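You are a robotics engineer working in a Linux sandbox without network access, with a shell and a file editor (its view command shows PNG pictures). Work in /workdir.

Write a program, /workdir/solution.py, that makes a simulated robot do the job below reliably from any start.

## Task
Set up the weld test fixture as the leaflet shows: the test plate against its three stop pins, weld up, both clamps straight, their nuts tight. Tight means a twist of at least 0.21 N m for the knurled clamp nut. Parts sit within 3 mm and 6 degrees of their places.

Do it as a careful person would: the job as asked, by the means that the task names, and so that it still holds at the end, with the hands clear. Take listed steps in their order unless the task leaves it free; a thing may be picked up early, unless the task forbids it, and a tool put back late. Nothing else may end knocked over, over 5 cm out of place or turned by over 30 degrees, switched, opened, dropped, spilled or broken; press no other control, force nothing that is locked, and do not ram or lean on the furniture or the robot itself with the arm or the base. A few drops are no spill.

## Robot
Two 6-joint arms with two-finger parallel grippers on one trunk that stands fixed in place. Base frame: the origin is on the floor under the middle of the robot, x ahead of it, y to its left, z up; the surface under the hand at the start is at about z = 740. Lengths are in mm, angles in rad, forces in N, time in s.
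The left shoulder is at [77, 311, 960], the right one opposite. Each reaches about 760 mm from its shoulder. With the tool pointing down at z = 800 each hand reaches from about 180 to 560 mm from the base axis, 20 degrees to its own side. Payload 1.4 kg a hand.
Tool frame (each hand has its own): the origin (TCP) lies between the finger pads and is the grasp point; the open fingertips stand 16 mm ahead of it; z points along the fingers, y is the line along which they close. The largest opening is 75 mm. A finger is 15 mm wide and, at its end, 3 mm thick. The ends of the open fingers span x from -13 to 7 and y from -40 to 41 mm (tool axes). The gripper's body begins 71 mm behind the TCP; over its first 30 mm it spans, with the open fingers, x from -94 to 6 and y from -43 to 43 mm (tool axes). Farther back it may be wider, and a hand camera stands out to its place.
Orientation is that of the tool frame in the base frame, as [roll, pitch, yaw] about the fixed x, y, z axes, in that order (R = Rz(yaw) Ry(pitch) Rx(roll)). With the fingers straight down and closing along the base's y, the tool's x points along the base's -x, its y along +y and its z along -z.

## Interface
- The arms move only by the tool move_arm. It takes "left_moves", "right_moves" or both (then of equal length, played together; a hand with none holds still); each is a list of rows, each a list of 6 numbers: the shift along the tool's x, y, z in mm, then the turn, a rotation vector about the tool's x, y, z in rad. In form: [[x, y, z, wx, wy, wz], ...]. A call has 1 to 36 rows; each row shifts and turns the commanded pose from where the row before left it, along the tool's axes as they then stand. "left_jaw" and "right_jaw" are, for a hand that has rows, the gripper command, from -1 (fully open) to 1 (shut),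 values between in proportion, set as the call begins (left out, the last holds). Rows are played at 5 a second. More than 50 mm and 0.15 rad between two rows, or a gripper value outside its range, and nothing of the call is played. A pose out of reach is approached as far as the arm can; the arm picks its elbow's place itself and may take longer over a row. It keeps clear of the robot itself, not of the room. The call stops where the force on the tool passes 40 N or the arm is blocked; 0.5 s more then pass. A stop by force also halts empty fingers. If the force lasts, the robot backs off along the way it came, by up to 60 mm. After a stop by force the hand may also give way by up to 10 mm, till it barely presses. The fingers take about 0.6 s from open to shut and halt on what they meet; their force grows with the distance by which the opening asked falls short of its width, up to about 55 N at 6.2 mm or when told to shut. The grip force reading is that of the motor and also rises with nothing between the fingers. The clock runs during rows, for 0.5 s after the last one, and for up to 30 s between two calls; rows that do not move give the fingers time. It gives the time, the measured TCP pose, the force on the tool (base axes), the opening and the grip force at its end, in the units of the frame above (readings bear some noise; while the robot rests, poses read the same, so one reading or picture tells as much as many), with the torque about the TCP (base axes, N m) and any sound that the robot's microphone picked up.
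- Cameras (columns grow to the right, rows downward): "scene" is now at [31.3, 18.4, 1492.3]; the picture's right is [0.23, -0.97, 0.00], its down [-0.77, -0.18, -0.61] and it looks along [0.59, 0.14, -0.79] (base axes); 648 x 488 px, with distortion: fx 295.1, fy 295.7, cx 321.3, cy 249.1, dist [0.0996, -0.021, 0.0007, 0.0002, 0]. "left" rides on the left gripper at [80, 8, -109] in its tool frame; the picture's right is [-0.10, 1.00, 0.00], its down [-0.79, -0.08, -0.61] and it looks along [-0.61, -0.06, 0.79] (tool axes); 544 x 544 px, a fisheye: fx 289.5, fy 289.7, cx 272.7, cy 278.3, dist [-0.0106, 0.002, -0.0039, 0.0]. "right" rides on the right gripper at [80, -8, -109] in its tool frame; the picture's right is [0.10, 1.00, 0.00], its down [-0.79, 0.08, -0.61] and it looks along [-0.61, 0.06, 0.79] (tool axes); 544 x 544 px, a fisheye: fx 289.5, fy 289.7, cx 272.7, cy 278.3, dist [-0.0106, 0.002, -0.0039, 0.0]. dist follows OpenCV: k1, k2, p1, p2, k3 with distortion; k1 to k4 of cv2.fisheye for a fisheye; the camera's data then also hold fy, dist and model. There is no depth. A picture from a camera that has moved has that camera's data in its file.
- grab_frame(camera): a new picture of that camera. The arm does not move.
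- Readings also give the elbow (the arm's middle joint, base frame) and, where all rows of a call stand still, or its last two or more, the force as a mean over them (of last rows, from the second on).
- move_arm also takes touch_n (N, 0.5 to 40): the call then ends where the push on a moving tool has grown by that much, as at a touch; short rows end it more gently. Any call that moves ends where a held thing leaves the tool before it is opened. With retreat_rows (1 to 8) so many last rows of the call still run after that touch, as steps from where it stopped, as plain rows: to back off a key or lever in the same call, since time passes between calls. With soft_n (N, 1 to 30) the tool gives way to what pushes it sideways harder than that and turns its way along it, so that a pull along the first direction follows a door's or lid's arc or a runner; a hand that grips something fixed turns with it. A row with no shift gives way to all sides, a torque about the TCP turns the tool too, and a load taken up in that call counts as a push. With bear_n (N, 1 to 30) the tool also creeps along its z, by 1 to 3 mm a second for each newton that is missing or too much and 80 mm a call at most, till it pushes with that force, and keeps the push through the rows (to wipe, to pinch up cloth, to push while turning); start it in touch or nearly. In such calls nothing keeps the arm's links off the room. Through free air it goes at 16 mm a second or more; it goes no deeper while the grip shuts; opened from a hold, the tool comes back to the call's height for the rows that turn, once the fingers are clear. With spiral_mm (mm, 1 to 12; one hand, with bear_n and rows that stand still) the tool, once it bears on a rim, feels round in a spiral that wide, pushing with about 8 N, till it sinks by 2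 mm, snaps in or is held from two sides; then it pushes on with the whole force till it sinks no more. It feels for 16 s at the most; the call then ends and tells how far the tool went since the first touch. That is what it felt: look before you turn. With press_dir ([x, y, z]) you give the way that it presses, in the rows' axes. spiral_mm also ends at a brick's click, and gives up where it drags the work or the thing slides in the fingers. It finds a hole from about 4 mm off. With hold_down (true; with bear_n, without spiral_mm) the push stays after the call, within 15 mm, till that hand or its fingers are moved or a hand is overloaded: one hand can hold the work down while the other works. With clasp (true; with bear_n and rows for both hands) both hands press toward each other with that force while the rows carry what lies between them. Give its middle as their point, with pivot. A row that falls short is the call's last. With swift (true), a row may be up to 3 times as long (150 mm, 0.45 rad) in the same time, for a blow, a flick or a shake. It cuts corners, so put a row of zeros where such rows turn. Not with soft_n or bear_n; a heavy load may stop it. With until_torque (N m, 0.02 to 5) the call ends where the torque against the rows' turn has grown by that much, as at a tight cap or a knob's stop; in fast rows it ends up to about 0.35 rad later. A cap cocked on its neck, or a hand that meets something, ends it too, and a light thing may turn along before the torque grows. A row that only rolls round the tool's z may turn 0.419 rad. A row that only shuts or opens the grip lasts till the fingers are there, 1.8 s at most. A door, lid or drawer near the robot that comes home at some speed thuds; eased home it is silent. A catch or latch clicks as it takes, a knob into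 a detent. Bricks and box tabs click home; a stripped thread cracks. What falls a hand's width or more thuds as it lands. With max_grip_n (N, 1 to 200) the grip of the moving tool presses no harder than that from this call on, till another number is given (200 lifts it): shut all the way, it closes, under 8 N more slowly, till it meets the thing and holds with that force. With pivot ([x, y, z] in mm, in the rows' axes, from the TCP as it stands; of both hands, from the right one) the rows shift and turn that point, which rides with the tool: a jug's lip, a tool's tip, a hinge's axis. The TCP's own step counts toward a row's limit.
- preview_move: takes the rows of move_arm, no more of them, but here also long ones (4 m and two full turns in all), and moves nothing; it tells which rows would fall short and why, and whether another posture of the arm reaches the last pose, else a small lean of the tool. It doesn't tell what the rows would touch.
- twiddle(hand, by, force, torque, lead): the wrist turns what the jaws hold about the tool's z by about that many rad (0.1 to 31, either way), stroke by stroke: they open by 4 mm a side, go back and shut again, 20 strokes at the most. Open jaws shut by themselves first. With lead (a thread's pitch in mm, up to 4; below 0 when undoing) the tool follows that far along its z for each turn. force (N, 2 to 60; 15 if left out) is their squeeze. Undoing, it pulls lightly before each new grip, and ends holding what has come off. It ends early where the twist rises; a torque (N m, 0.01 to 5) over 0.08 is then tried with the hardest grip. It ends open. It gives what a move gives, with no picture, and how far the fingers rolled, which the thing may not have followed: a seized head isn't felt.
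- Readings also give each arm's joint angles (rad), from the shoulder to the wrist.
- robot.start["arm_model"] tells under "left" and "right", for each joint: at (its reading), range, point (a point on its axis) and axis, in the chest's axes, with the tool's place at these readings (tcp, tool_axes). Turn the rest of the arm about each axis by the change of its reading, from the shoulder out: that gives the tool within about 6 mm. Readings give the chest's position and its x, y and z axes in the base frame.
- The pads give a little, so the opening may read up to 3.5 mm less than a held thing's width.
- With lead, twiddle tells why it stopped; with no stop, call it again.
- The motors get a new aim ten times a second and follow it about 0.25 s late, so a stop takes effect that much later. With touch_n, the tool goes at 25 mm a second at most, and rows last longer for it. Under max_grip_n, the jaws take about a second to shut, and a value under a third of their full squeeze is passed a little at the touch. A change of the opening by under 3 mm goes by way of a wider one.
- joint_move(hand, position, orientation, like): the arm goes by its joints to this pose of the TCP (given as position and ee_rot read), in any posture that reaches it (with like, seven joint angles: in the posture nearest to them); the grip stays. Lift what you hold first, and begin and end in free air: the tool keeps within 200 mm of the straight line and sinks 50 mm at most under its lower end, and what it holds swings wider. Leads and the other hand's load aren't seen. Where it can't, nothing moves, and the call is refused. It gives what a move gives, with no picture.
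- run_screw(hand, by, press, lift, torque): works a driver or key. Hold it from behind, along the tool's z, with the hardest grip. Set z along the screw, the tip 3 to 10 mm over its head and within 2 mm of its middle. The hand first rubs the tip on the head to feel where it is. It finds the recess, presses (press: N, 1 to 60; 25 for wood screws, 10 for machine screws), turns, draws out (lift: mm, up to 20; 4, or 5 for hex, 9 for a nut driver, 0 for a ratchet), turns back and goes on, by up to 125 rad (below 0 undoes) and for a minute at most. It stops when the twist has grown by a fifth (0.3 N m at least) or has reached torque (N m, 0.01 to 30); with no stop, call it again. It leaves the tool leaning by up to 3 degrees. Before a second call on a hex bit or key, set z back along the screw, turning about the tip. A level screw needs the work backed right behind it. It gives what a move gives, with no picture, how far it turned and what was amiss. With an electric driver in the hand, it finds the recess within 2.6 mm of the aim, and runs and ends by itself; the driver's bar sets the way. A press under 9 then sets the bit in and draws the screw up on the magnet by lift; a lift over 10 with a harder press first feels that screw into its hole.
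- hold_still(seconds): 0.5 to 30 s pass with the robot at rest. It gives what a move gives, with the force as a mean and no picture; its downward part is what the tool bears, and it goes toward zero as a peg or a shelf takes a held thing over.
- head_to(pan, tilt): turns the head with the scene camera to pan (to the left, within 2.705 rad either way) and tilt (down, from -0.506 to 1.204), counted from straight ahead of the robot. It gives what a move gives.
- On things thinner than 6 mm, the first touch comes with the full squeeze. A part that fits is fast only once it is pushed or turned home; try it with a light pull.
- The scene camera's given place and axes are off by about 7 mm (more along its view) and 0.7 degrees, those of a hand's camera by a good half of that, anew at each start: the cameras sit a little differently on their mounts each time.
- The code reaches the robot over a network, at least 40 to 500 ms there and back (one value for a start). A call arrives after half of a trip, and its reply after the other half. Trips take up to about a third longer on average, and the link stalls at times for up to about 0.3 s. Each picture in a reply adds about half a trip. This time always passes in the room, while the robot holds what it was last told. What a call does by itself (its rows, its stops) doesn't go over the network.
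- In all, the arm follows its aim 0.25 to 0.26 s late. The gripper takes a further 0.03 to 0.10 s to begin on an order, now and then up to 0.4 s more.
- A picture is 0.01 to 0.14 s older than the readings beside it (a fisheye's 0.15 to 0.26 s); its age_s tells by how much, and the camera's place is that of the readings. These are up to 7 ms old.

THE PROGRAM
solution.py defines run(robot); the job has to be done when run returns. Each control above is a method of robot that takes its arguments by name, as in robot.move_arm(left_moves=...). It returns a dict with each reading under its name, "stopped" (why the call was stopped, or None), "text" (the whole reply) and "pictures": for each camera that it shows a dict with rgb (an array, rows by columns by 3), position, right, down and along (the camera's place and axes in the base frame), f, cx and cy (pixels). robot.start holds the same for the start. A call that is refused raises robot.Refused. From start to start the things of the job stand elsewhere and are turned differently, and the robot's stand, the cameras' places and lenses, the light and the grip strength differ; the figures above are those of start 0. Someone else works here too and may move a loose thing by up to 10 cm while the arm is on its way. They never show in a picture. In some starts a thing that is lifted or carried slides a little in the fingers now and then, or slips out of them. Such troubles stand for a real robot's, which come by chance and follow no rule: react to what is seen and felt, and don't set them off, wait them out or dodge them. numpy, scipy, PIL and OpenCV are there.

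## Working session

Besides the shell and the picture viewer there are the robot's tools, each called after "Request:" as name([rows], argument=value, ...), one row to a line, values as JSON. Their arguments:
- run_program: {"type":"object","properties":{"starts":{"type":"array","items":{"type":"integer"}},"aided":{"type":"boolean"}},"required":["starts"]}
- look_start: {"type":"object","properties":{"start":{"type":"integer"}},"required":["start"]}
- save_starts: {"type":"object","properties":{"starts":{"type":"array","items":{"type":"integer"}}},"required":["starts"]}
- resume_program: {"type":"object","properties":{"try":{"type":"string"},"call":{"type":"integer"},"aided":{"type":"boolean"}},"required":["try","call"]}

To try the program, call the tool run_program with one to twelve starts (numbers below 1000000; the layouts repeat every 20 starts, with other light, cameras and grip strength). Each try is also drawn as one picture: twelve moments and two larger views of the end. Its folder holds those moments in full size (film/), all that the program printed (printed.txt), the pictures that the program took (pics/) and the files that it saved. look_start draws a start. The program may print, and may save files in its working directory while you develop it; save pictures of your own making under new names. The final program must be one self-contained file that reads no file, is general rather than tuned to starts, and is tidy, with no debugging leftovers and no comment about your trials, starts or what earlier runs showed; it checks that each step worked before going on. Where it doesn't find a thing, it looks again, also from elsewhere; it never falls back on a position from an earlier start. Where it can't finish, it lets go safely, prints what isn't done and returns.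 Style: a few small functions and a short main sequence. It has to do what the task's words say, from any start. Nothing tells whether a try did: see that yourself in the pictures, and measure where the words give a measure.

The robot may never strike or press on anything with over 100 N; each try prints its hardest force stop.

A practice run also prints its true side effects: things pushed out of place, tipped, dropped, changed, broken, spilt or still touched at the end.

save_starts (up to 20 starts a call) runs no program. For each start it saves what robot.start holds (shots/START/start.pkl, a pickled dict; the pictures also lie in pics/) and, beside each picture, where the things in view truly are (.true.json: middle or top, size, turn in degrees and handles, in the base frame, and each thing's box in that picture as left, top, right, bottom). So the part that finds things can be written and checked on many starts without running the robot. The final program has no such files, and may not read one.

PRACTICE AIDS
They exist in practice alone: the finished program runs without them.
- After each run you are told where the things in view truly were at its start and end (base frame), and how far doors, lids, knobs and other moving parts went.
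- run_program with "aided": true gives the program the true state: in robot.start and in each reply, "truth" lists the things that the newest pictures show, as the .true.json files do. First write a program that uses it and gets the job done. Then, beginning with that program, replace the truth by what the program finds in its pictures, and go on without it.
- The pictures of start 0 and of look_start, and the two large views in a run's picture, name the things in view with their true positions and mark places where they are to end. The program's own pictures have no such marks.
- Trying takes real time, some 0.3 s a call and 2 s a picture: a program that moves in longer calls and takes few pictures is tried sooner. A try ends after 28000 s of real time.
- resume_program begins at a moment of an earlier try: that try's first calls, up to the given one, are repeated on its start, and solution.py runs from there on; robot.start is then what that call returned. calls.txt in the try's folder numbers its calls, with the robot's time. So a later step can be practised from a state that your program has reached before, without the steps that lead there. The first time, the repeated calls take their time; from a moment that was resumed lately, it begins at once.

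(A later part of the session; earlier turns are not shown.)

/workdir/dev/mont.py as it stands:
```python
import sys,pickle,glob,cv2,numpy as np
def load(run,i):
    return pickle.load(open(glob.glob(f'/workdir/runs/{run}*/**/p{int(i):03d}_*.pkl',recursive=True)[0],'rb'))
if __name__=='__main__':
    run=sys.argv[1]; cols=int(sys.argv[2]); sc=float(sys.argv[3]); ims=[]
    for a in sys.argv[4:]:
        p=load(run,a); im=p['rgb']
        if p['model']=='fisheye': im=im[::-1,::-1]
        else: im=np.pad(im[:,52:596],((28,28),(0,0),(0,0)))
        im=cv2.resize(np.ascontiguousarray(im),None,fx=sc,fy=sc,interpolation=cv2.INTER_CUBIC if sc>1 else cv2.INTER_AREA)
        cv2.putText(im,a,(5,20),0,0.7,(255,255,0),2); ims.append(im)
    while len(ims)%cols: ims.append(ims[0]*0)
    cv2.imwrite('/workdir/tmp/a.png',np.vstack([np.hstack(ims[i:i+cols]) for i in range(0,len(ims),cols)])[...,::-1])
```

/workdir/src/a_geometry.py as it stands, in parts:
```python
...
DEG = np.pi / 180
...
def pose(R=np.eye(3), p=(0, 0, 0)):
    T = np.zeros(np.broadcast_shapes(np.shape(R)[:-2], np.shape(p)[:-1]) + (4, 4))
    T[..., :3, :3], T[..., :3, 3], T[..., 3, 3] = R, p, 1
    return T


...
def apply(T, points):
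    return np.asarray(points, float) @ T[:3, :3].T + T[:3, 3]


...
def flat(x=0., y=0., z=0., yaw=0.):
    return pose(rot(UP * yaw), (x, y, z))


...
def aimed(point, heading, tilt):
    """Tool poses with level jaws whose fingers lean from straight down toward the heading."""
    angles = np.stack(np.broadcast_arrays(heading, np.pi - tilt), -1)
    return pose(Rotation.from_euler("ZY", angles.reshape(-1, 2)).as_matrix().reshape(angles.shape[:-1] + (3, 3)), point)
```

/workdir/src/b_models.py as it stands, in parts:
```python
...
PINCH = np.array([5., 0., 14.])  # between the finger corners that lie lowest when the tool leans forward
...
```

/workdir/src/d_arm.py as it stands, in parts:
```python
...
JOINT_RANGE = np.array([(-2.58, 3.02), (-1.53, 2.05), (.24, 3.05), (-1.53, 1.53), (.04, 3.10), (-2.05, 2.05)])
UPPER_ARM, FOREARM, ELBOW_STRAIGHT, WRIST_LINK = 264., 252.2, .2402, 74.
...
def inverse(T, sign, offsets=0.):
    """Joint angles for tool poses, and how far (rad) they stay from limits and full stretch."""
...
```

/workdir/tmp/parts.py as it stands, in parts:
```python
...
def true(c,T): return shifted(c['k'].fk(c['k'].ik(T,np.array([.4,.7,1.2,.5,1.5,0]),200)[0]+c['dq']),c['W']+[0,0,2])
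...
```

View /workdir/start0/pics/000_scene.png

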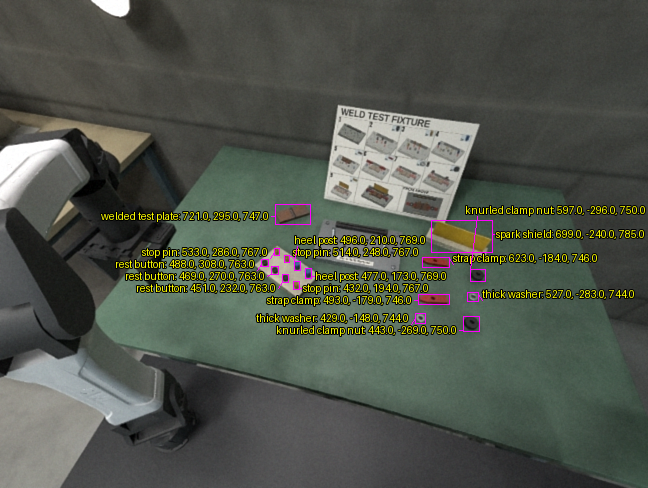

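```bash
cd /workdir && ls runs tmp pics | head -120; cat dev/replay.py; cat tmp/pal.py | head -40; cat tmp/calls.py
```

```text
pics:

runs:
002_start1
003_start0
004_start0
004_start13
004_start2
004_start9
005_start2
006_start0
006_start2
006_start9
007_start0

tmp:
a.png
b.png
ba.pkl
ba.py
cal.pkl
calls.py
exp_play.py
fake.log
fing.py
fing2.py
fx.py
g.py
kin.py
looks.py
looks_006_start0.pkl
looks_006_start2.pkl
looks_006_start9.pkl
pal.py
parts.py
play.py
play2.py
play3.py
play4.py
poses.pkl
reach.py
refine.py
replay.log
t1.py
t2.py
t3.py
tfind.py
track.py
"""Replays a run offline.  replay.py RUN [cur] [from to] : draws the fits between those calls into tmp/a.png"""
import sys,glob,pickle,cv2,numpy as np,os
sys.path.insert(0,'/workdir')
def records(d):
    R=[]
    with open(d+'/replies.pkl','rb') as f:
        while True:
            try: R.append(pickle.load(f))
            except EOFError: return R
class End(BaseException): pass
class Replay:
    class Refused(Exception): pass
    def __init__(s,d,g,stop=1e9):
        s.R=records(d); s.d=d; s.i=0; s.g=g; s.stop=stop; s.start=s.R[0][2]
        s.pics=sorted(glob.glob(d+'/pics/*.png'),key=lambda p:int(os.path.basename(p).split('_')[0]))
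        for c,p in s.start['pictures'].items(): p['rgb']=s.pic(c)
    def pic(s,c):
        p=next(p for p in s.pics if p.endswith(c+'.png')); s.pics.remove(p); return cv2.imread(p)[...,::-1].copy()
    def __getattr__(s,name):
        def call(**k):
            s.i+=1; s.g['_D']['n']+=1
            if s.i>=len(s.R) or s.g['_D']['n']>s.stop: raise End
            n,k0,r=s.R[s.i]
            if n!=name or set(k)!=set(k0): print('DIVERGED at',s.g['_D']['n'],name,n); raise End
            if isinstance(r,str): raise s.Refused(r)
            for c,p in r['pictures'].items(): p['rgb']=s.pic(c)
            return r
        return call
def rundir(r): return glob.glob(f'/workdir/runs/{r}')[0] if glob.glob(f'/workdir/runs/{r}') else glob.glob(f'/workdir/runs/{r}*')[0]
def replay(run,stop=1e9,hook=None,source=None):
    d=rundir(run); g={'__name__':'sol'}; exec(source or open(d+'/solution.py').read(),g)
    g['_D'].update(replay=True,logname='/workdir/tmp/replay.log')
    if hook: hook(g)
    try: g['_run'](Replay(d,g,stop))
    except End as e:
        tb=e.__traceback__; g['frames']={}
        while tb: g['frames'][tb.tb_frame.f_code.co_name]=tb.tb_frame.f_locals; tb=tb.tb_next
    return g
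def draw(view,e,agree,size=400):
    lo,hi=e.pixels.min(0),e.pixels.max(0); c=(lo+hi)/2; w=max((hi-lo).max()*1.3,70); sc=size/w
    M=np.array([[sc,0,size/2-c[0]*sc],[0,sc,size/2-c[1]*sc]]); im=cv2.warpAffine((view.rgb.clip(0)/255)**.75*255,M,(size,size),flags=cv2.INTER_CUBIC).clip(0,255).astype(np.uint8)
    for p,a in zip(e.pixels,agree): cv2.circle(im,tuple(np.round((M@np.r_[p,1])*16).astype(int)),18,(0,255,0) if a else (255,0,0),-1,cv2.LINE_AA,4)
    return np.ascontiguousarray(im[::-1,::-1] if view.fisheye else im)
def sheet(ims,cols=4):
    while len(ims)%cols: ims.append(ims[0]*0)
    cv2.imwrite('/workdir/tmp/a.png',np.vstack([np.hstack(ims[i:i+cols]) for i in range(0,len(ims),cols)])[...,::-1])
if __name__=='__main__':
    a=sys.argv[2:]; lo,hi=int(a[0]),int(a[1]); ims=[]
    def hook(g):
        def fitted(fit,views,bodies,cam):
            if g['_D']['n']>=lo and (cam==('cam' in a) or 'all' in a) and hasattr(fit,'sets'):
                k=0
                for e in fit.sets:
                    if len(e.pixels): im=draw(e.view,e,fit.agree[k:k+len(e.pixels)]); cv2.putText(im,'%d %.2f'%(g['_D']['n'],fit.share),(5,20),0,.6,(255,255,0),2); ims.append(im)
                    k+=len(e.pixels)
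        g['fitted']=fitted
    replay(sys.argv[1],hi,hook); sheet(ims[:16])
import sys,pickle,time,json,glob,collections
sys.path.insert(0,'dev')
from mont import load
for f in sorted(glob.glob('src/[a-e]_*.py')): exec(open(f).read())
np.set_printoptions(suppress=True,precision=2,linewidth=170)
KIND={'rest button':'button','stop pin':'pin','heel post':'post','welded test plate':'plate','strap clamp':'clamp','thick washer':'washer','spark shield':'shield','knurled clamp nut':'nut'}
def truth_bodies(st):
    tr=json.load(open(f'shots/{st}/pics/000_scene.true.json'))['things']; B=[]
    for t in tr:
        k=KIND.get(t['name'])
        if not k: continue
        x,y,z=t['centre']; yaw=t['yaw']*DEG
        T=flat(x,y,762 if k in PEGS else 748 if k=='shield' else 740,yaw)
        if k=='clamp': T=T@flat(0,0,0,np.pi)@flat(1.5)
        B.append(make(k,T))
    pegs=[b for b in B if b.kind in PEGS]
    if len(pegs)==8: B.append(make('rack',pose(pegs[0].T[:3,:3],np.mean([p.T[:3,3] for p in pegs],0))))
    for b in list(B):
        if b.kind=='shield': B.append(make('stand',shifted(b.T,14*UP)))
    return B
if __name__=='__main__':
  S=collections.defaultdict(list)
  def gather(v,B,tag):
    px=np.stack(np.mgrid[:v.rgb.shape[0],:v.rgb.shape[1]][::-1],-1).reshape(-1,2); rays=v.rays(px); dep,paint=cast(v.eye,rays,B+v.hands)
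    pts=surface_points(v,rays,dep); area=(v.shows(px)&np.all((pts[:,:2]>(280,-500))&(pts[:,:2]<(780,500)),1)).reshape(v.rgb.shape[:2]); paint=paint.reshape(area.shape)
    bench=np.median(v.rgb[area&(paint==0)],0); S[tag,'raw'].append(bench)
    for p in np.unique(paint):
        m=cv2.erode(((paint==p)&area).astype(np.uint8),np.ones((2,2) if tag=='scene' else (3,3)))>0
        if m.sum()>6: S[tag,p].append(np.median(v.rgb[m],0)/bench*(72,96,78))
  for st in range(20):
    d=pickle.load(open(f'shots/{st}/start.pkl','rb')); r=type('r',(),dict(start=d)); A=[Arm(r,s) for s in ('left','right')]
    v=View(d['pictures']['scene']); v.hands=[a.body() for a in A]; B=truth_bodies(st)
    for sp in (1,.3): f=Fit([v],B,[],np.array([12,12,6,.002,.002,.012])*sp,True,flat(550,0,740))
    print(st,len(B),'%.2f'%f.share,f.change[:3],f.change[3:]/DEG)
    if f.share>.4: gather(v,B,'scene')
  P=pickle.load(open('tmp/poses.pkl','rb'))
  for st in (0,2,9,13):
    B=truth_bodies(st)
    for i in (1,5,9,14,20,33,38,44,50):
        side,T0,T1,FT,sh,_=P[st,i]; v=View(load(f'004_start{st}',i)); v.T=T1
import sys; sys.path.insert(0,'dev')
from replay import *
from scipy.spatial.transform import Rotation as Ro
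np.set_printoptions(suppress=True,precision=1,linewidth=200)
d=rundir(sys.argv[1]); R=records(d); side=sys.argv[4] if len(sys.argv)>4 else 'left'; prev=None
import re; m=re.search(r'_D\["n0"\]=(\d+)',open(d+'/solution.py').read()); n0=int(m[1]) if m else 0
for i,(n,k,r) in enumerate(R,n0):
    if isinstance(r,str) or side+'_position' not in r: continue
    p=np.array(r[side+'_position']); M=Ro.from_euler('xyz',r[side+'_ee_rot']).as_matrix(); q=np.array(r[side+'_joint angles'])[[0,1,3,4,5,6]]
    if prev is not None and int(sys.argv[2])<=i<=int(sys.argv[3]) and side+'_moves' in k:
        rows=np.array(k[side+'_moves']); print(i,'t%.1f'%r['time'],len(rows),'cmd',prev[1]@rows[:,:3].sum(0),'got',p-prev[0],'dq',((q-prev[2])*1000).round(),'q',q.round(2).tolist(),'F',r[side+'_ft_force'])
    prev=p,M,q
```

```bash
cd /workdir && ls runs/005_start2 runs/005_start2/pics | head -60; cat dev/mont.py; grep -v look runs/006_start0/log.txt | sed -n 1,140p | cut -c1-170
```

```text
runs/005_start2:
calls.txt
film
film.png
log.pkl
p000_left.pkl
p001_left.pkl
p002_left.pkl
p003_left.pkl
p004_left.pkl
p005_left.pkl
p006_left.pkl
p007_left.pkl
p008_left.pkl
p009_left.pkl
p010_left.pkl
p011_left.pkl
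p012_left.pkl
p013_left.pkl
p014_left.pkl
p015_left.pkl
p016_right.pkl
p017_left.pkl
p018_right.pkl
p019_right.pkl
pics
printed.txt
solution.py

runs/005_start2/pics:
000_left.json
000_left.png
000_right.json
000_right.png
000_scene.json
000_scene.png
072_left.json
072_left.png
074_left.json
074_left.png
077_left.json
077_left.png
079_left.json
079_left.png
081_left.json
081_left.png
084_left.json
084_left.png
086_left.json
086_left.png
088_left.json
088_left.png
099_left.json
099_left.png
108_left.json
108_left.png
110_left.json
110_left.png
112_left.json
112_left.png
import sys,pickle,glob,cv2,numpy as np
def load(run,i):
    return pickle.load(open(glob.glob(f'/workdir/runs/{run}*/**/p{int(i):03d}_*.pkl',recursive=True)[0],'rb'))
if __name__=='__main__':
    run=sys.argv[1]; cols=int(sys.argv[2]); sc=float(sys.argv[3]); ims=[]
    for a in sys.argv[4:]:
        p=load(run,a); im=p['rgb']
        if p['model']=='fisheye': im=im[::-1,::-1]
        else: im=np.pad(im[:,52:596],((28,28),(0,0),(0,0)))
        im=cv2.resize(np.ascontiguousarray(im),None,fx=sc,fy=sc,interpolation=cv2.INTER_CUBIC if sc>1 else cv2.INTER_AREA)
        cv2.putText(im,a,(5,20),0,0.7,(255,255,0),2); ims.append(im)
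    while len(ims)%cols: ims.append(ims[0]*0)
    cv2.imwrite('/workdir/tmp/a.png',np.vstack([np.hstack(ims[i:i+cols]) for i in range(0,len(ims),cols)])[...,::-1])
2   find fixture [('0.47', array([610.,  43.])), ('0.02', array([614., -63.])), ('-0.01', array([522., 190.]))]
2   find shield [('0.32', array([ 698., -251.])), ('0.01', array([ 709., -200.]))]
2   find rack [('0.27', array([475., 234.])), ('0.07', array([459., 200.]))]
2   travel left [330. 440. 920.] height 0 merit 11.4
4   travel left [330. 360. 920.] height 0 merit 11.4
6 mount left 0.72 [-5.1  1.1 -5.2 -0.7 -0.1 -0.1]
6   travel left [408.8 261.3 932. ] height 0 merit 13.9
8   travel left [519.3 192.  892. ] height 0 merit 25.0
10   travel left [479.9  91.8 892. ] height 0 merit 25.0
12   travel left [569.1 212.3 892. ] height 0 merit 25.0
14   travel left [379.5 161.1 882. ] height 0 merit 25.0
16   travel left [458.3 341.6 892. ] height 0 merit 25.0
18   travel left [260. 460. 990.] height 0 merit 17.8
19   travel right [ 330. -440.  920.] height 0 merit 11.4
21   travel right [ 330. -360.  920.] height 0 merit 11.4
23 mount right 0.77 [-2.8 -4.  -2.5 -0.7 -0.1 -0.6]
23   travel right [ 411.7 -178.7  932. ] height 0 merit 13.9
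25   travel right [ 521.2 -108.   892. ] height 0 merit 25.0
27   travel right [480.6  -8.2 892. ] height 0 merit 25.0
29   travel right [ 571.3 -127.7  892. ] height 0 merit 25.0
31   travel right [381.  -78.9 882. ] height 0 merit 25.0
33   travel right [ 462.2 -258.4  892. ] height 0 merit 25.0
35   travel right [ 260. -460.  990.] height 0 merit 8.2
38   find plate [('0.69', array([714., 286.])), ('0.13', array([732., 263.])), ('-0.24', array([ 666., -226.])), ('-0.07', array([ 489., -193.]))]
38   find clamp [('0.66', array([ 619., -190.])), ('0.63', array([ 488., -185.])), ('0.14', array([ 485., -169.])), ('0.16', array([ 619., -174.]))]
38   find clamp [('0.63', array([ 488., -185.])), ('0.14', array([ 485., -169.])), ('0.10', array([ 493., -212.]))]
38   find nut [('0.35', array([ 438., -278.])), ('0.32', array([ 592., -304.])), ('0.35', array([ 438., -277.])), ('-0.06', array([ 818., -181.]))]
38   find nut [('0.32', array([ 592., -304.])), ('-0.06', array([ 818., -181.])), ('-0.14', array([ 519., -284.])), ('-0.10', array([ 462., -214.]))]
38   find washer [('0.02', array([798., -71.])), ('0.02', array([ 793., -177.])), ('0.01', array([ 798., -113.]))]
38   find washer [('0.02', array([798., -71.])), ('0.02', array([ 793., -177.])), ('0.01', array([ 798., -113.]))]
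40   find washer [('0.02', array([803., -27.])), ('0.03', array([802., -63.])), ('0.02', array([803., -27.]))]
40   find washer [('0.02', array([803., -27.])), ('0.03', array([802., -63.])), ('0.02', array([803., -27.]))]
42   find washer [('-0.01', array([801., -77.])), ('0.02', array([802., -80.])), ('0.02', array([804., -39.]))]
42   find washer [('-0.01', array([801., -77.])), ('0.02', array([802., -80.])), ('0.02', array([804., -39.]))]
42   travel right [ 430. -380.  900.] height 0 merit 8.2
44   find washer [('0.19', array([ 422., -161.])), ('0.15', array([ 521., -294.])), ('0.15', array([ 521., -294.]))]
44   find washer [('0.15', array([ 521., -294.])), ('0.15', array([ 521., -294.]))]
44 CHECKPOINT survey
44 PEG button (-9, -40) tilt 39 pick -90 put -60 cost 0.6 0.5
44   travel left [443.2 230.7 845.5] height 0 merit 17.9
46   refit button 0.91/30 [ 0.9 -3.7 -1.4 -0.  -0.  -0. ]
46   travel left [444.1 227.  797.1] height 0 merit 2.0
48   refit button 0.75/49 [ 0.1  0.2  0.3 -0.  -0.  -0. ]
50   at grasp [ 0.2  0.2  0.5  0.  -0.   0.1] [-1.6 -1.   1.8]
52   closed [ 0.1  0.4  0.6  0.  -0.   0.2] [0.6 0.3 0.1] 16.4
53   lifted [ 0.1  0.4  0.6 -0.   0.   0.1] [ 4.6  0.8 -3. ] 16.4
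54   watch 78 28 0.51 [ 72.   28.6 290.    0.    1.4]
54   travel right [ 558.6 -110.9  901.5] height 0 merit 18.0
55   travel left [598.9   7.2 809.2] height 850 merit 2.0
58   measure button 0.84/37 [-3.5  0.2  2.1 -0.5 -1.4  0. ] sd [0.2, 0.09, 0.14, 0.6, 0.73]
59   hover [ 0.6  0.3  0.4 -0.2 -0.2  0.1] [-7.5  3.2 -0.8]
60   hover [-0.8 -0.4 -0.6 -0.1  0.1  0. ] [-13.1   6.2   0.6]
61   hover [-0.1 -0.3  0.7 -0.2 -0.  -0.1] [-4.9  2.6  0.7]
63   measure button 0.80/33 [ 0.5  0.  -0.1 -0.5 -1.   0. ] sd [0.25, 0.1, 0.17, 0.66, 0.87]
64   hover [-0.1  0.1  0.2 -0.2 -0.1  0.1] [ 1.4 -0.6 -0.3]
66   measure button 0.81/33 [-0.1 -0.   0.1 -0.  -0.3 -0. ] sd [0.22, 0.09, 0.17, 0.62, 0.85]
66   hover [-0.3 -0.3  0.6 -0.5 -0.1  0.3] [ 1.4 -0.6 -0.3]
67   down [ 0.3 -0.   8.7 -0.2 -0.   0.3] [ 8.  -3.4 -0.5]
68   home [ 0.1 -0.1  0.7 -0.   0.1  0.2] [-2.9  2.1  1.6]
72   refit button 0.62/44 [ 0.1 -0.6  1.  -0.   0.  -0. ]
72 CHECKPOINT button
72 PEG button (12, 0) tilt 36 pick 25 put -5 cost 0.5 0.5
72   travel left [457.7 261.8 845.8] height 850 merit 1.7
74   refit button 0.79/33 [ 1.8 -0.9 -1.4  0.  -0.  -0. ]
74   travel left [459.5 260.9 797.4] height 0 merit 2.0
76   refit button 0.80/53 [-0.6 -0.1  0.4  0.  -0.  -0. ]
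79   at grasp [ 0.5 -0.4  0.3  0.1 -0.1  0. ] [-1.  -0.5  2.8]
81   closed [ 0.5 -0.2  0.5  0.1 -0.1  0. ] [-1.8  0.   3.3] 16.4
82   lifted [ 0.6 -0.2  0.5  0.2  0.1  0.2] [-2.9  1.4 -1.9] 16.4
83   watch 0 15 0.37 [100.   43.  360.   -0.4   1.4]
83   travel left [618.4  42.6 809.3] height 880 merit 2.0
86   measure button 0.86/29 [-2.  -0.3  1.9 -0.4 -0.7 -0. ] sd [0.22, 0.15, 0.16, 0.84, 0.7]
87   hover [-0.7  0.2 -0.5  0.   0.1  0.1] [-12.4   6.2   0.3]
88   hover [-0.3  0.2  0.  -0.  -0.   0.1] [-5.2  1.8 -0.6]
90   measure button 0.90/33 [ 0.1 -0.   0.2  0.3 -0.7  0. ] sd [0.24, 0.09, 0.19, 0.57, 0.89]
91   hover [-0.1 -0.2  1.1  0.2 -0.5 -0.1] [-6.7  3.3  0.4]
93   measure button 0.91/38 [-0.7  0.   0.4 -0.1 -1.  -0. ] sd [0.31, 0.09, 0.22, 0.46, 0.8]
93   hover [-1.4 -0.4  2.1  0.  -1.5 -0. ] [-6.7  3.3  0.4]
94   down [ 0.3 -0.2  6.8 -0.1 -0.1 -0.2] [-12.5   5.2   0.5]
95   home [ 0.6  0.1 -0.4 -0.1 -0.1 -0.1] [-13.5   5.4   5.3]
99   refit button 0.85/51 [ 0.5 -0.4 -0.8 -0.  -0.  -0. ]
99 CHECKPOINT button
99 PEG button (-9, 40) tilt 45 pick -25 put 40 cost 0.6 0.6
99   travel left [474.  304.  844.9] height 1030 merit -2.9
101   refit button 0.86/35 [ 2.7 -2.7 -1.2 -0.  -0.   0. ]
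101   travel left [476.7 301.4 796.7] height 0 merit 2.0
103   refit button 0.66/55 [-2.5  1.1  1.8 -0.  -0.  -0. ]
105   at grasp [ 0.3 -0.4 -0.1  0.   0.   0.1] [-4.  -0.2  2.8]
107   closed [-0.1  0.4 -0.7  0.1 -0.  -0.2] [-2.2 -1.2 -0.1] 16.4
108   lifted [-0.   0.4 -0.6  0.2  0.2 -0.3] [ 1.8  1.  -2.4] 16.4
109   travel left [595.7  78.5 807.3] height 1030 merit -18.7
109   travel right [ 260. -460.  990.] height 0 merit 8.6
110   travel left [595.7  78.5 807.3] height 880 merit 2.0
113   measure button 0.93/30 [ 0.6  0.2 -0.2  0.8  0.5 -0. ] sd [0.74, 0.14, 0.18, 0.76, 0.63]
114   hover [-1.4  0.2 -0.5  0.   0.6 -0.3] [ 3.1 -1.7  0.2]
115   hover [-0.1 -0.3 -1.  -0.1  0.1 -0.2] [10.2 -7.3 -3.4]
117   measure button 0.80/30 [ 0.4  0.  -0.2 -0.4  0.6  0. ] sd [1.07, 0.16, 0.22, 0.76, 0.67]
118   hover [ 0.2 -0.1  0.3 -0.1 -0.2  0.1] [ 1.8 -0.3 -0.4]
120   measure button 0.89/33 [-0.4  0.1  0.2 -0.1 -0.5 -0. ] sd [0.7, 0.14, 0.18, 0.74, 0.64]
120   hover [-1.3  0.2  0.9  0.2 -0.7  0.2] [ 1.8 -0.3 -0.4]
121   down [ 1.1  1.  10.2  0.3 -0.5  0.2] [-9.7  6.1  2.9]
123   measure button 0.93/34 [-0.1  0.1 -0.1  0.1  0.4 -0. ] sd [0.67, 0.14, 0.17, 0.77, 0.6]
123   blocked [-0.3 -0.4 12.   0.2 -0.2  0.2]
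124 STOPPED stopped in row 3 (left hand): it sank and bears again, or is held from two sides; the commanded pose is now the measured one
124   spiral [ 3.4  2.9  0.3  1.9 -1.   0.4] [-3.4  0.7  1.6]
125   home [ 3.2  2.  -0.2  0.6 -0.9  0.3] [ 4.7 -3.5  4. ]
129   refit button 0.92/37 [ 1.   0.3 -0.9  0.  -0.   0. ]
129 CHECKPOINT button
129 PEG pin (32.3, -26) tilt 42 pick 65 put -40 cost 0.3 0.3
129   travel left [504.1 236.6 848.7] height 880 merit 2.0
131   refit pin 0.86/37 [ 1.6 -0.  -1.3  0.   0.   0. ]
131   travel left [505.8 236.6 809.4] height 0 merit 2.0
133   refit pin 0.69/49 [-0.1 -0.   0.1  0.  -0.   0. ]
136   at grasp [-0.1  0.  -0.3 -0.2  0.2 -0. ] [-2.3  0.5  1.3]
138   closed [-0.1 -0.3 -0.4 -0.2  0.2 -0. ] [-0.6 -0.7  1.4] 12.5
139   lifted [-0.1 -0.3 -0.4 -0.1  0.3 -0. ] [ 1.8 -0.9 -2. ] 12.5
140   watch 78 21 0.43 [ 72.   28.6 290.    0.    1.4]
140   travel right [599.8 -96.7 906.3] height 0 merit 8.6
141   travel left [638.2  20.6 811.3] height 880 merit 0.5
144   measure pin 0.64/28 [-1.4 -0.2  2.2  1.7 -1.1 -0. ] sd [0.47, 0.16, 0.21, 1.31, 3.13]
145   hover [ 0.4  0.   0.7 -0.1 -0.2  0. ] [-8.5  3.7  0.6]
147   measure pin 0.78/36 [-1.1  0.4  0.3 -3.1 -0.2 -0. ] sd [0.23, 0.09, 0.15, 0.76, 1.42]
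148   hover [ 0.1  0.6 -0.1 -0.1  0.4 -0.1] [ 2.6  0.3 -1.2]
149   hover [-0.9  0.3 -1.  -0.1  0.5 -0.2] [ 2.7 -0.5  0.4]
150   hover [-1.3  0.7 -2.6  0.   0.3 -0. ] [ 8.8 -3.  -1.6]
151   hover [-1.4  0.3 -2.7  0.1  0.3 -0. ] [ 7.4 -3.  -1.4]
153   measure pin 0.74/25 [-0.9  0.   0.6  0.4 -1.4  0. ] sd [0.41, 0.1, 0.29, 1.06, 2.5]
153   hover [-1.4  2.  -2.6 -0.5 -1.   0.1] [ 7.4 -3.  -1.4]
154   down [ 3.3 -1.1 11.1 -0.4 -1.1  0. ] [-13.9   6.3   1.6]
156   measure pin 0.80/28 [ 0.5  0.  -0.2  0.6 -0.2 -0. ] sd [0.43, 0.13, 0.29, 1.1, 2.62]
156   blocked [ 3.4 -0.7 13.1 -0.1 -1.6  0.1]
157   spiral [ 9.1  0.7  7.6 -3.6 -8.6 -0.9] [ 0.7 -0.4 11.3]
158   home [10.8 -4.9  7.  -1.4 -2.5  0. ] [-2.7  2.7 20.4]
162   refit pin 0.15/5 [ 2.7  1.3  1.1 -0.   0.   0. ]
162 CHECKPOINT pin
162 PEG pin (32.3, 26) tilt 45 pick -20 put 20 cost 0.2 0.5
162   travel left [518.8 281.7 848.4] height 1030 merit -1.9
164   refit pin 0.86/36 [ 2.4 -2.1 -1.2  0.  -0.  -0. ]
164   travel left [521.2 279.7 809.2] height 0 merit 2.0
166   refit pin 0.87/73 [-0.  -0.1  0.1  0.  -0.  -0. ]
```

```bash
cd /workdir && ls runs/003_start0 | head -40; rm -f tmp/a.png; python3 dev/mont.py 003_start0 4 0.6 0 1 2 3 4 5 6 7 8 9 10 11
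```

```text
calls.txt
film
film.png
p000_left.pkl
p001_left.pkl
p002_left.pkl
p003_left.pkl
p004_left.pkl
p005_left.pkl
p006_left.pkl
p007_left.pkl
p008_left.pkl
p009_left.pkl
p010_left.pkl
p011_right.pkl
p012_scene.pkl
p013_right.pkl
p014_right.pkl
p015_left.pkl
p016_right.pkl
p017_right.pkl
p018_right.pkl
p019_right.pkl
pics
printed.txt
solution.py
```

View /workdir/tmp/a.png

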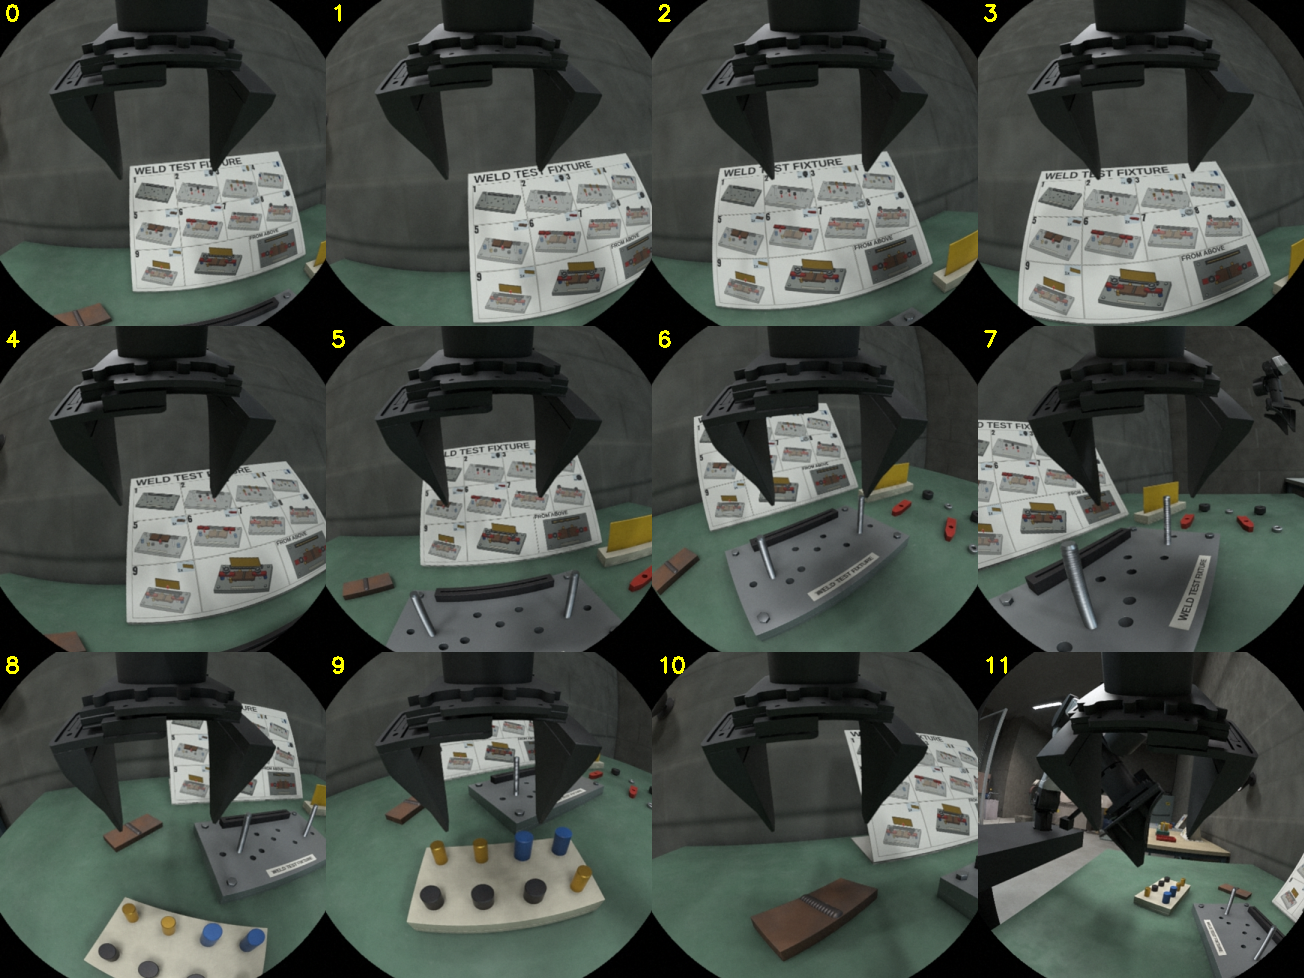

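```bash
cd /workdir && python3 -c "
import sys; sys.path.insert(0,'dev')
from mont import *
p=load('003_start0',3); im=p['rgb'][::-1,::-1]
im=cv2.resize(np.ascontiguousarray(im[260:520,60:480]),None,fx=3,fy=3,interpolation=cv2.INTER_CUBIC)
cv2.imwrite('tmp/a.png',im[...,::-1])"; cat tmp/reach.py | head -40; python3 - <<'E'
import json
for st in range(20):
    tr=json.load(open(f'/workdir/shots/{st}/pics/000_scene.true.json'))['things']
    print(st,' '.join('%s(%d,%d,%d)'%(t['name'].split()[-1][:3],t['centre'][0],t['centre'][1],t['yaw']) for t in tr if t['name'].split()[-1] not in('button','pin','post')))
print(json.load(open(f'/workdir/shots/0/pics/000_scene.true.json')).keys())
E
```

```text
from fx import *
import json,glob
def stretch(R,p,sg):
    W=p+R@np.array([-44,0,-166.5]); h=W[...,:2]-[60,300*sg]; r=norm(h); u=np.concatenate([unit(h),0*h[...,:1]],-1)
    z=R[...,2]; a=np.arctan2(np.sum(z*u,-1),-z[...,2])
    x=r-74*np.sin(a)-20; y=W[...,2]+74*np.cos(a)-960
    return np.hypot(x,y)
def Rs(az,tilt,beta,yaw):
    return (Rotation.from_euler('z',yaw)*Rotation.from_euler('y',-beta)*Rotation.from_euler('z',az)*Rotation.from_euler('y',-tilt)).as_matrix()@np.diag([-1.,1,-1])
g=np.array(list(itertools.product((-1,1),range(0,71,3),range(0,71,5),range(0,46,3))),float)
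def best(c,yaw,z,sg,lim=509):
    e,psi,tilt,beta=g.T; R=Rs(e*(90-psi)*DEG,tilt*DEG,beta*DEG,yaw+0*e)
    p=apply(flat(*c,z,yaw),np.c_[0*e,-e*62,0*e]); ok=stretch(R,p,sg)<lim; o=[]
    for m in (ok&(beta==0),ok&(psi==0),ok):
        o.append(g[m][np.argmin(np.hypot(psi,beta)[m])].astype(int).tolist() if m.any() else None)
    return o
for i in range(20):
    t=[t for f in glob.glob(f'shots/{i}/pics/*.true.json') for t in json.load(open(f))['things'] if t['name']=='spark shield'][0]
    print(i,t['centre'][:2],t['yaw'],t['tilt'],best(t['centre'][:2],(t['yaw']+90)*DEG,812,-1))
for c in ((558,-7),(625,-5),(625,55),(590,20)):
    print(c,'R',best((c[0]+70.6,c[1]),0,838,-1),'L',best((c[0]+70.6,c[1]),0,838,1))
0 pla(721,295,-53) cla(493,-179,-79) was(429,-148,-66) cla(623,-184,-88) was(527,-283,-57) shi(699,-240,-106) nut(443,-269,-21) nut(597,-296,3)
1 pla(619,363,-80) cla(388,-34,-79) was(436,-214,-98) cla(456,-11,-104) was(587,-95,-119) shi(644,-200,-87) nut(397,-267,-21) nut(492,-289,28)
2 pla(604,208,-86) cla(382,-170,-58) was(572,-204,-69) cla(486,-231,-76) was(491,-309,-97) shi(659,-274,-64) nut(425,-350,-31) nut(562,-368,-13)
3 pla(656,351,-50) cla(455,-95,-73) was(488,-285,-123) cla(565,-150,-91) was(580,-243,-111) shi(651,-244,-98) nut(406,-187,28) nut(425,-327,23)
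4 pla(694,289,-69) cla(511,-231,-82) was(397,-184,-55) cla(574,-210,-115) was(572,-339,-56) shi(657,-307,-103) nut(557,-427,8) nut(495,-396,-21)
5 pla(665,368,-78) cla(418,-2,-60) was(440,-145,-86) cla(527,-111,-67) was(584,-126,-122) shi(690,-197,-87) nut(373,-146,27) nut(513,-299,-22)
6 pla(652,212,-103) cla(370,-103,-75) was(386,-213,-63) cla(455,-145,-93) was(471,-258,-66) shi(651,-303,-90) nut(628,-424,1) nut(524,-238,25)
7 pla(640,220,-113) cla(449,-209,-77) was(465,-288,-109) cla(535,-195,-86) was(565,-339,-127) shi(635,-279,-101) nut(455,-354,-36) nut(557,-405,-27)
8 pla(592,307,-86) cla(448,-117,-101) was(362,-183,-51) cla(552,-217,-96) was(583,-303,-121) shi(656,-250,-79) nut(440,-386,26) nut(554,-356,-4)
9 pla(649,284,-74) cla(441,-153,-95) was(621,-205,-109) cla(490,-216,-83) was(621,-282,-113) shi(737,-300,-84) nut(479,-321,-18) nut(555,-353,-1)
10 pla(651,249,-77) cla(429,-109,-87) was(365,-258,-58) cla(504,-208,-59) was(584,-311,-70) shi(660,-280,-75) nut(389,-330,17) nut(586,-424,-25)
11 pla(597,265,-104) cla(381,-175,-60) was(494,-332,-60) cla(461,-163,-73) was(577,-310,-90) shi(656,-260,-68) nut(439,-309,17) nut(545,-371,16)
12 pla(667,303,-65) cla(461,-175,-97) was(383,-271,-85) cla(524,-207,-69) was(620,-172,-59) shi(653,-295,-76) nut(384,-372,-18) nut(526,-357,-7)
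13 pla(680,283,-49) cla(528,-113,-50) was(526,-182,-104) cla(610,-182,-78) was(586,-265,-82) shi(713,-232,-63) nut(461,-328,-11) nut(532,-300,-19)
14 pla(645,221,-63) cla(477,-175,-113) was(575,-354,-61) cla(554,-235,-85) was(519,-343,-97) shi(642,-272,-84) nut(420,-269,-10) nut(449,-359,22)
15 pla(640,220,-88) cla(445,-108,-108) was(389,-210,-113) cla(450,-211,-89) was(540,-263,-118) shi(689,-261,-86) nut(432,-331,8) nut(580,-406,-4)
16 pla(678,255,-90) cla(432,-203,-44) was(463,-307,-91) cla(547,-230,-70) was(566,-304,-66) shi(666,-302,-71) nut(466,-401,-22) nut(580,-355,24)
17 pla(635,260,-74) cla(387,-153,-80) was(566,-342,-57) cla(468,-134,-65) was(678,-176,-114) shi(669,-298,-101) nut(408,-350,-32) nut(506,-373,21)
18 pla(583,313,-60) cla(449,-194,-72) was(503,-335,-127) cla(540,-220,-76) was(549,-317,-97) shi(620,-247,-93) nut(438,-410,38) nut(687,-245,-35)
19 pla(699,274,-79) cla(542,-166,-77) was(479,-197,-78) cla(601,-183,-90) was(599,-289,-116) shi(700,-267,-85) nut(412,-264,-10) nut(487,-278,16)
dict_keys(['time_s', 'things'])
```

View /workdir/tmp/a.png

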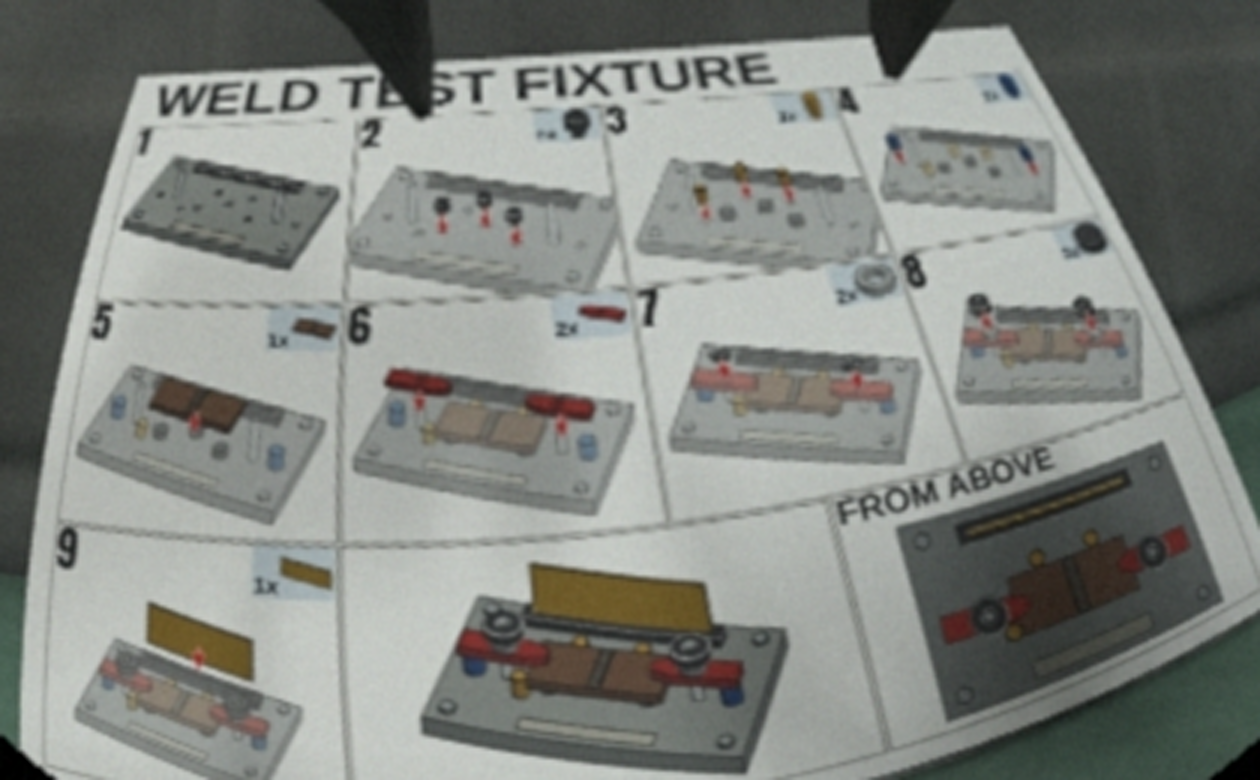

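```bash
cd /workdir && cat > tmp/reach2.py <<'E'
import glob,json
for f in sorted(glob.glob('src/[a-d]_*.py')): exec(open(f).read())
np.set_printoptions(suppress=True,precision=1,linewidth=200)
def stretch(T,sg):
    q,sp=inverse(T,sg); ok=np.all((q>JOINT_RANGE[:,0]+.06)&(q<JOINT_RANGE[:,1]-.06),-1)
    return np.where(ok,q[...,2]-ELBOW_STRAIGHT,-1)
g=np.array(list(itertools.product((-1,1),range(0,71,2),range(0,91,5))),float)
for i in range(20):
    t=[t for f in glob.glob(f'shots/{i}/pics/*.true.json') for t in json.load(open(f))['things'] if t['name']=='spark shield'][0]
    yaw=(t['yaw']+90)*DEG; e,psi,tilt=g.T
    p=apply(flat(*t['centre'][:2],808,yaw),np.c_[0*e,-e*58,0*e]); T=aimed(p,yaw+e*(90-psi)*DEG,tilt*DEG)@pose(p=-PINCH)
    ok=stretch(T,-1)>.3; o=[]
    for m in (ok&(tilt<=50),ok&(tilt<=60),ok&(tilt<=70),ok&(tilt<=80)): o.append(g[m][np.argmin(psi[m])].astype(int).tolist() if m.any() else None)
    print(i,t['centre'][:2],t['yaw'],o)
g=np.array(list(itertools.product(range(0,61,1),range(0,91,5))),float)
for c in ((558,-7),(560,50),(590,20),(611,43),(625,-10),(625,55)):
  for sg in (-1,1):
    beta,tilt=g.T
    S=pose(Rotation.from_euler('y',-beta[:,None]*DEG).as_matrix(),(c[0]+70.6,c[1],776))
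    T=S@aimed((0,sg*58,60),-sg*90*DEG,tilt*DEG)@pose(p=-PINCH); ok=stretch(T,sg)>.3
    print(c,sg,[(tl,int(beta[ok&(tilt==tl)].min()) if (ok&(tilt==tl)).any() else None) for tl in range(0,91,10)])
E
python3 tmp/reach2.py; cat tmp/tfind.py | head -30
```

```text
0 [699.0, -240.0] -106.0 [[1, 22, 50], [1, 16, 60], [1, 12, 70], [1, 8, 80]]
1 [644.0, -200.0] -87.0 [[1, 26, 50], [1, 24, 55], [1, 22, 65], [1, 20, 75]]
2 [659.0, -274.0] -64.0 [[-1, 6, 50], [-1, 4, 55], [-1, 2, 70], [-1, 2, 70]]
3 [651.0, -244.0] -98.0 [[1, 18, 50], [1, 16, 55], [1, 14, 65], [1, 12, 80]]
4 [657.0, -307.0] -103.0 [[1, 20, 50], [1, 18, 55], [1, 16, 65], [1, 14, 75]]
5 [690.0, -197.0] -87.0 [[1, 42, 50], [1, 34, 60], [1, 30, 70], [1, 26, 80]]
6 [651.0, -303.0] -90.0 [[-1, 34, 50], [-1, 30, 60], [-1, 28, 70], [-1, 26, 80]]
7 [635.0, -279.0] -101.0 [[1, 14, 45], [1, 12, 55], [1, 12, 55], [1, 12, 55]]
8 [656.0, -250.0] -79.0 [[-1, 28, 50], [-1, 24, 60], [-1, 22, 70], [-1, 20, 80]]
9 [737.0, -300.0] -84.0 [[-1, 62, 50], [-1, 48, 60], [-1, 40, 70], [-1, 34, 80]]
10 [660.0, -280.0] -75.0 [[-1, 20, 50], [-1, 16, 60], [-1, 14, 70], [-1, 14, 70]]
11 [656.0, -260.0] -68.0 [[-1, 12, 50], [-1, 10, 60], [-1, 8, 70], [-1, 8, 70]]
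12 [653.0, -295.0] -76.0 [[-1, 18, 50], [-1, 14, 60], [-1, 14, 60], [-1, 12, 80]]
13 [713.0, -232.0] -63.0 [[-1, 28, 50], [-1, 20, 60], [-1, 16, 70], [-1, 10, 80]]
14 [642.0, -272.0] -84.0 [[-1, 28, 50], [-1, 26, 55], [-1, 24, 65], [-1, 24, 65]]
15 [689.0, -261.0] -86.0 [[-1, 48, 50], [-1, 40, 60], [-1, 34, 70], [-1, 30, 80]]
16 [666.0, -302.0] -71.0 [[-1, 14, 50], [-1, 10, 60], [-1, 8, 70], [-1, 8, 70]]
17 [669.0, -298.0] -101.0 [[1, 26, 50], [1, 22, 55], [1, 18, 70], [1, 16, 80]]
18 [620.0, -247.0] -93.0 [[1, 16, 45], [1, 16, 45], [1, 16, 45], [1, 16, 45]]
19 [700.0, -267.0] -85.0 [[-1, 50, 50], [-1, 40, 60], [-1, 36, 70], [-1, 30, 80]]
(558, -7) -1 [(0, 25), (10, 21), (20, 17), (30, 14), (40, 11), (50, 9), (60, 7), (70, 5), (80, 1), (90, 13)]
(558, -7) 1 [(0, 27), (10, 22), (20, 18), (30, 15), (40, 12), (50, 10), (60, 8), (70, 5), (80, 0), (90, 0)]
(560, 50) -1 [(0, 33), (10, 27), (20, 22), (30, 18), (40, 15), (50, 12), (60, 9), (70, 5), (80, 0), (90, 0)]
(560, 50) 1 [(0, 21), (10, 18), (20, 15), (30, 12), (40, 11), (50, 9), (60, 8), (70, 8), (80, 7), (90, None)]
(590, 20) -1 [(0, 35), (10, 29), (20, 25), (30, 21), (40, 19), (50, 17), (60, 15), (70, 13), (80, 10), (90, 4)]
(590, 20) 1 [(0, 30), (10, 25), (20, 22), (30, 19), (40, 17), (50, 16), (60, 15), (70, 14), (80, 12), (90, None)]
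(611, 43) -1 [(0, 42), (10, 36), (20, 31), (30, 27), (40, 24), (50, 22), (60, 21), (70, 20), (80, 18), (90, 18)]
(611, 43) 1 [(0, 31), (10, 27), (20, 24), (30, 22), (40, 20), (50, 20), (60, 20), (70, 20), (80, 21), (90, None)]
(625, -10) -1 [(0, 37), (10, 32), (20, 29), (30, 26), (40, 24), (50, 23), (60, 23), (70, 23), (80, 23), (90, None)]
(625, -10) 1 [(0, 40), (10, 34), (20, 30), (30, 27), (40, 25), (50, 24), (60, 23), (70, 23), (80, 23), (90, 23)]
(625, 55) -1 [(0, 47), (10, 40), (20, 35), (30, 31), (40, 28), (50, 26), (60, 25), (70, 24), (80, 24), (90, 28)]
(625, 55) 1 [(0, 33), (10, 29), (20, 26), (30, 24), (40, 23), (50, 22), (60, 23), (70, 24), (80, 27), (90, None)]
import sys,pickle,time,json,glob
for f in sorted(glob.glob('src/[a-e]_*.py')): exec(open(f).read())
np.set_printoptions(suppress=True,precision=1,linewidth=170)
for st in map(int,sys.argv[1:]):
    d=pickle.load(open(f'shots/{st}/start.pkl','rb')); r=type('r',(),dict(start=d)); A=[Arm(r,s) for s in ('left','right')]
    if st==0:
        for a in A: print((inverse(a.reading,a.sign)[0]-np.array(d[a.side+'_joint angles'])[[0,1,3,4,5,6]])*1000,twist_between(a.reading,a.T))
    v=View(d['pictures']['scene']); v.hands=[a.body() for a in A]; tr=json.load(open(f'shots/{st}/pics/000_scene.true.json'))['things']
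    scene=[]; t0=time.time(); s=''
    for kind,rests in [('fixture',[flat(z=BLOCK,yaw=a*DEG) for a in range(-30,31,10)]),('shield',[flat(z=8,yaw=a*DEG) for a in range(0,180,10)]),('rack',[flat(z=BLOCK,yaw=a*DEG) for a in range(0,180,10)]),('plate',[flat(yaw=a*DEG) for a in range(0,180,10)])]+[('clamp',[flat(yaw=a*DEG) for a in range(0,360,10)])]*2+[('nut',[flat()])]*2+[('washer',[flat()])]*2:
        b=make(kind); q=Evidence(v,scene).find(b,rests)
        if b.T is None: s+=f' {kind[:2]} none'; continue
        e=min([np.hypot(*(b.T[:2,3]-t['centre'][:2])) for t in tr if t['name'].endswith(kind)] or [-1])
        s+=f' {kind[:2]} {q:.2f}'+(f'/{e:.0f}' if e>=0 else str(b.T[:2,3].astype(int)))
        if q>.1: scene.append(b)
        if kind=='shield': scene.append(make('stand',shifted(b.T,14*UP)))
        if kind=='rack':
            ev=Evidence(v,scene); 
            for h in RACK_HOLES:
                g={k:ev.match(make(k,b.T@flat(*h)),2)[1] for k in PEGS}; k=max(g,key=g.get); s+=k[1]+'%d'%(g[k]*10); scene.append(make(k,b.T@flat(*h)))
    print(st,s,'%.0fs'%(time.time()-t0))
```

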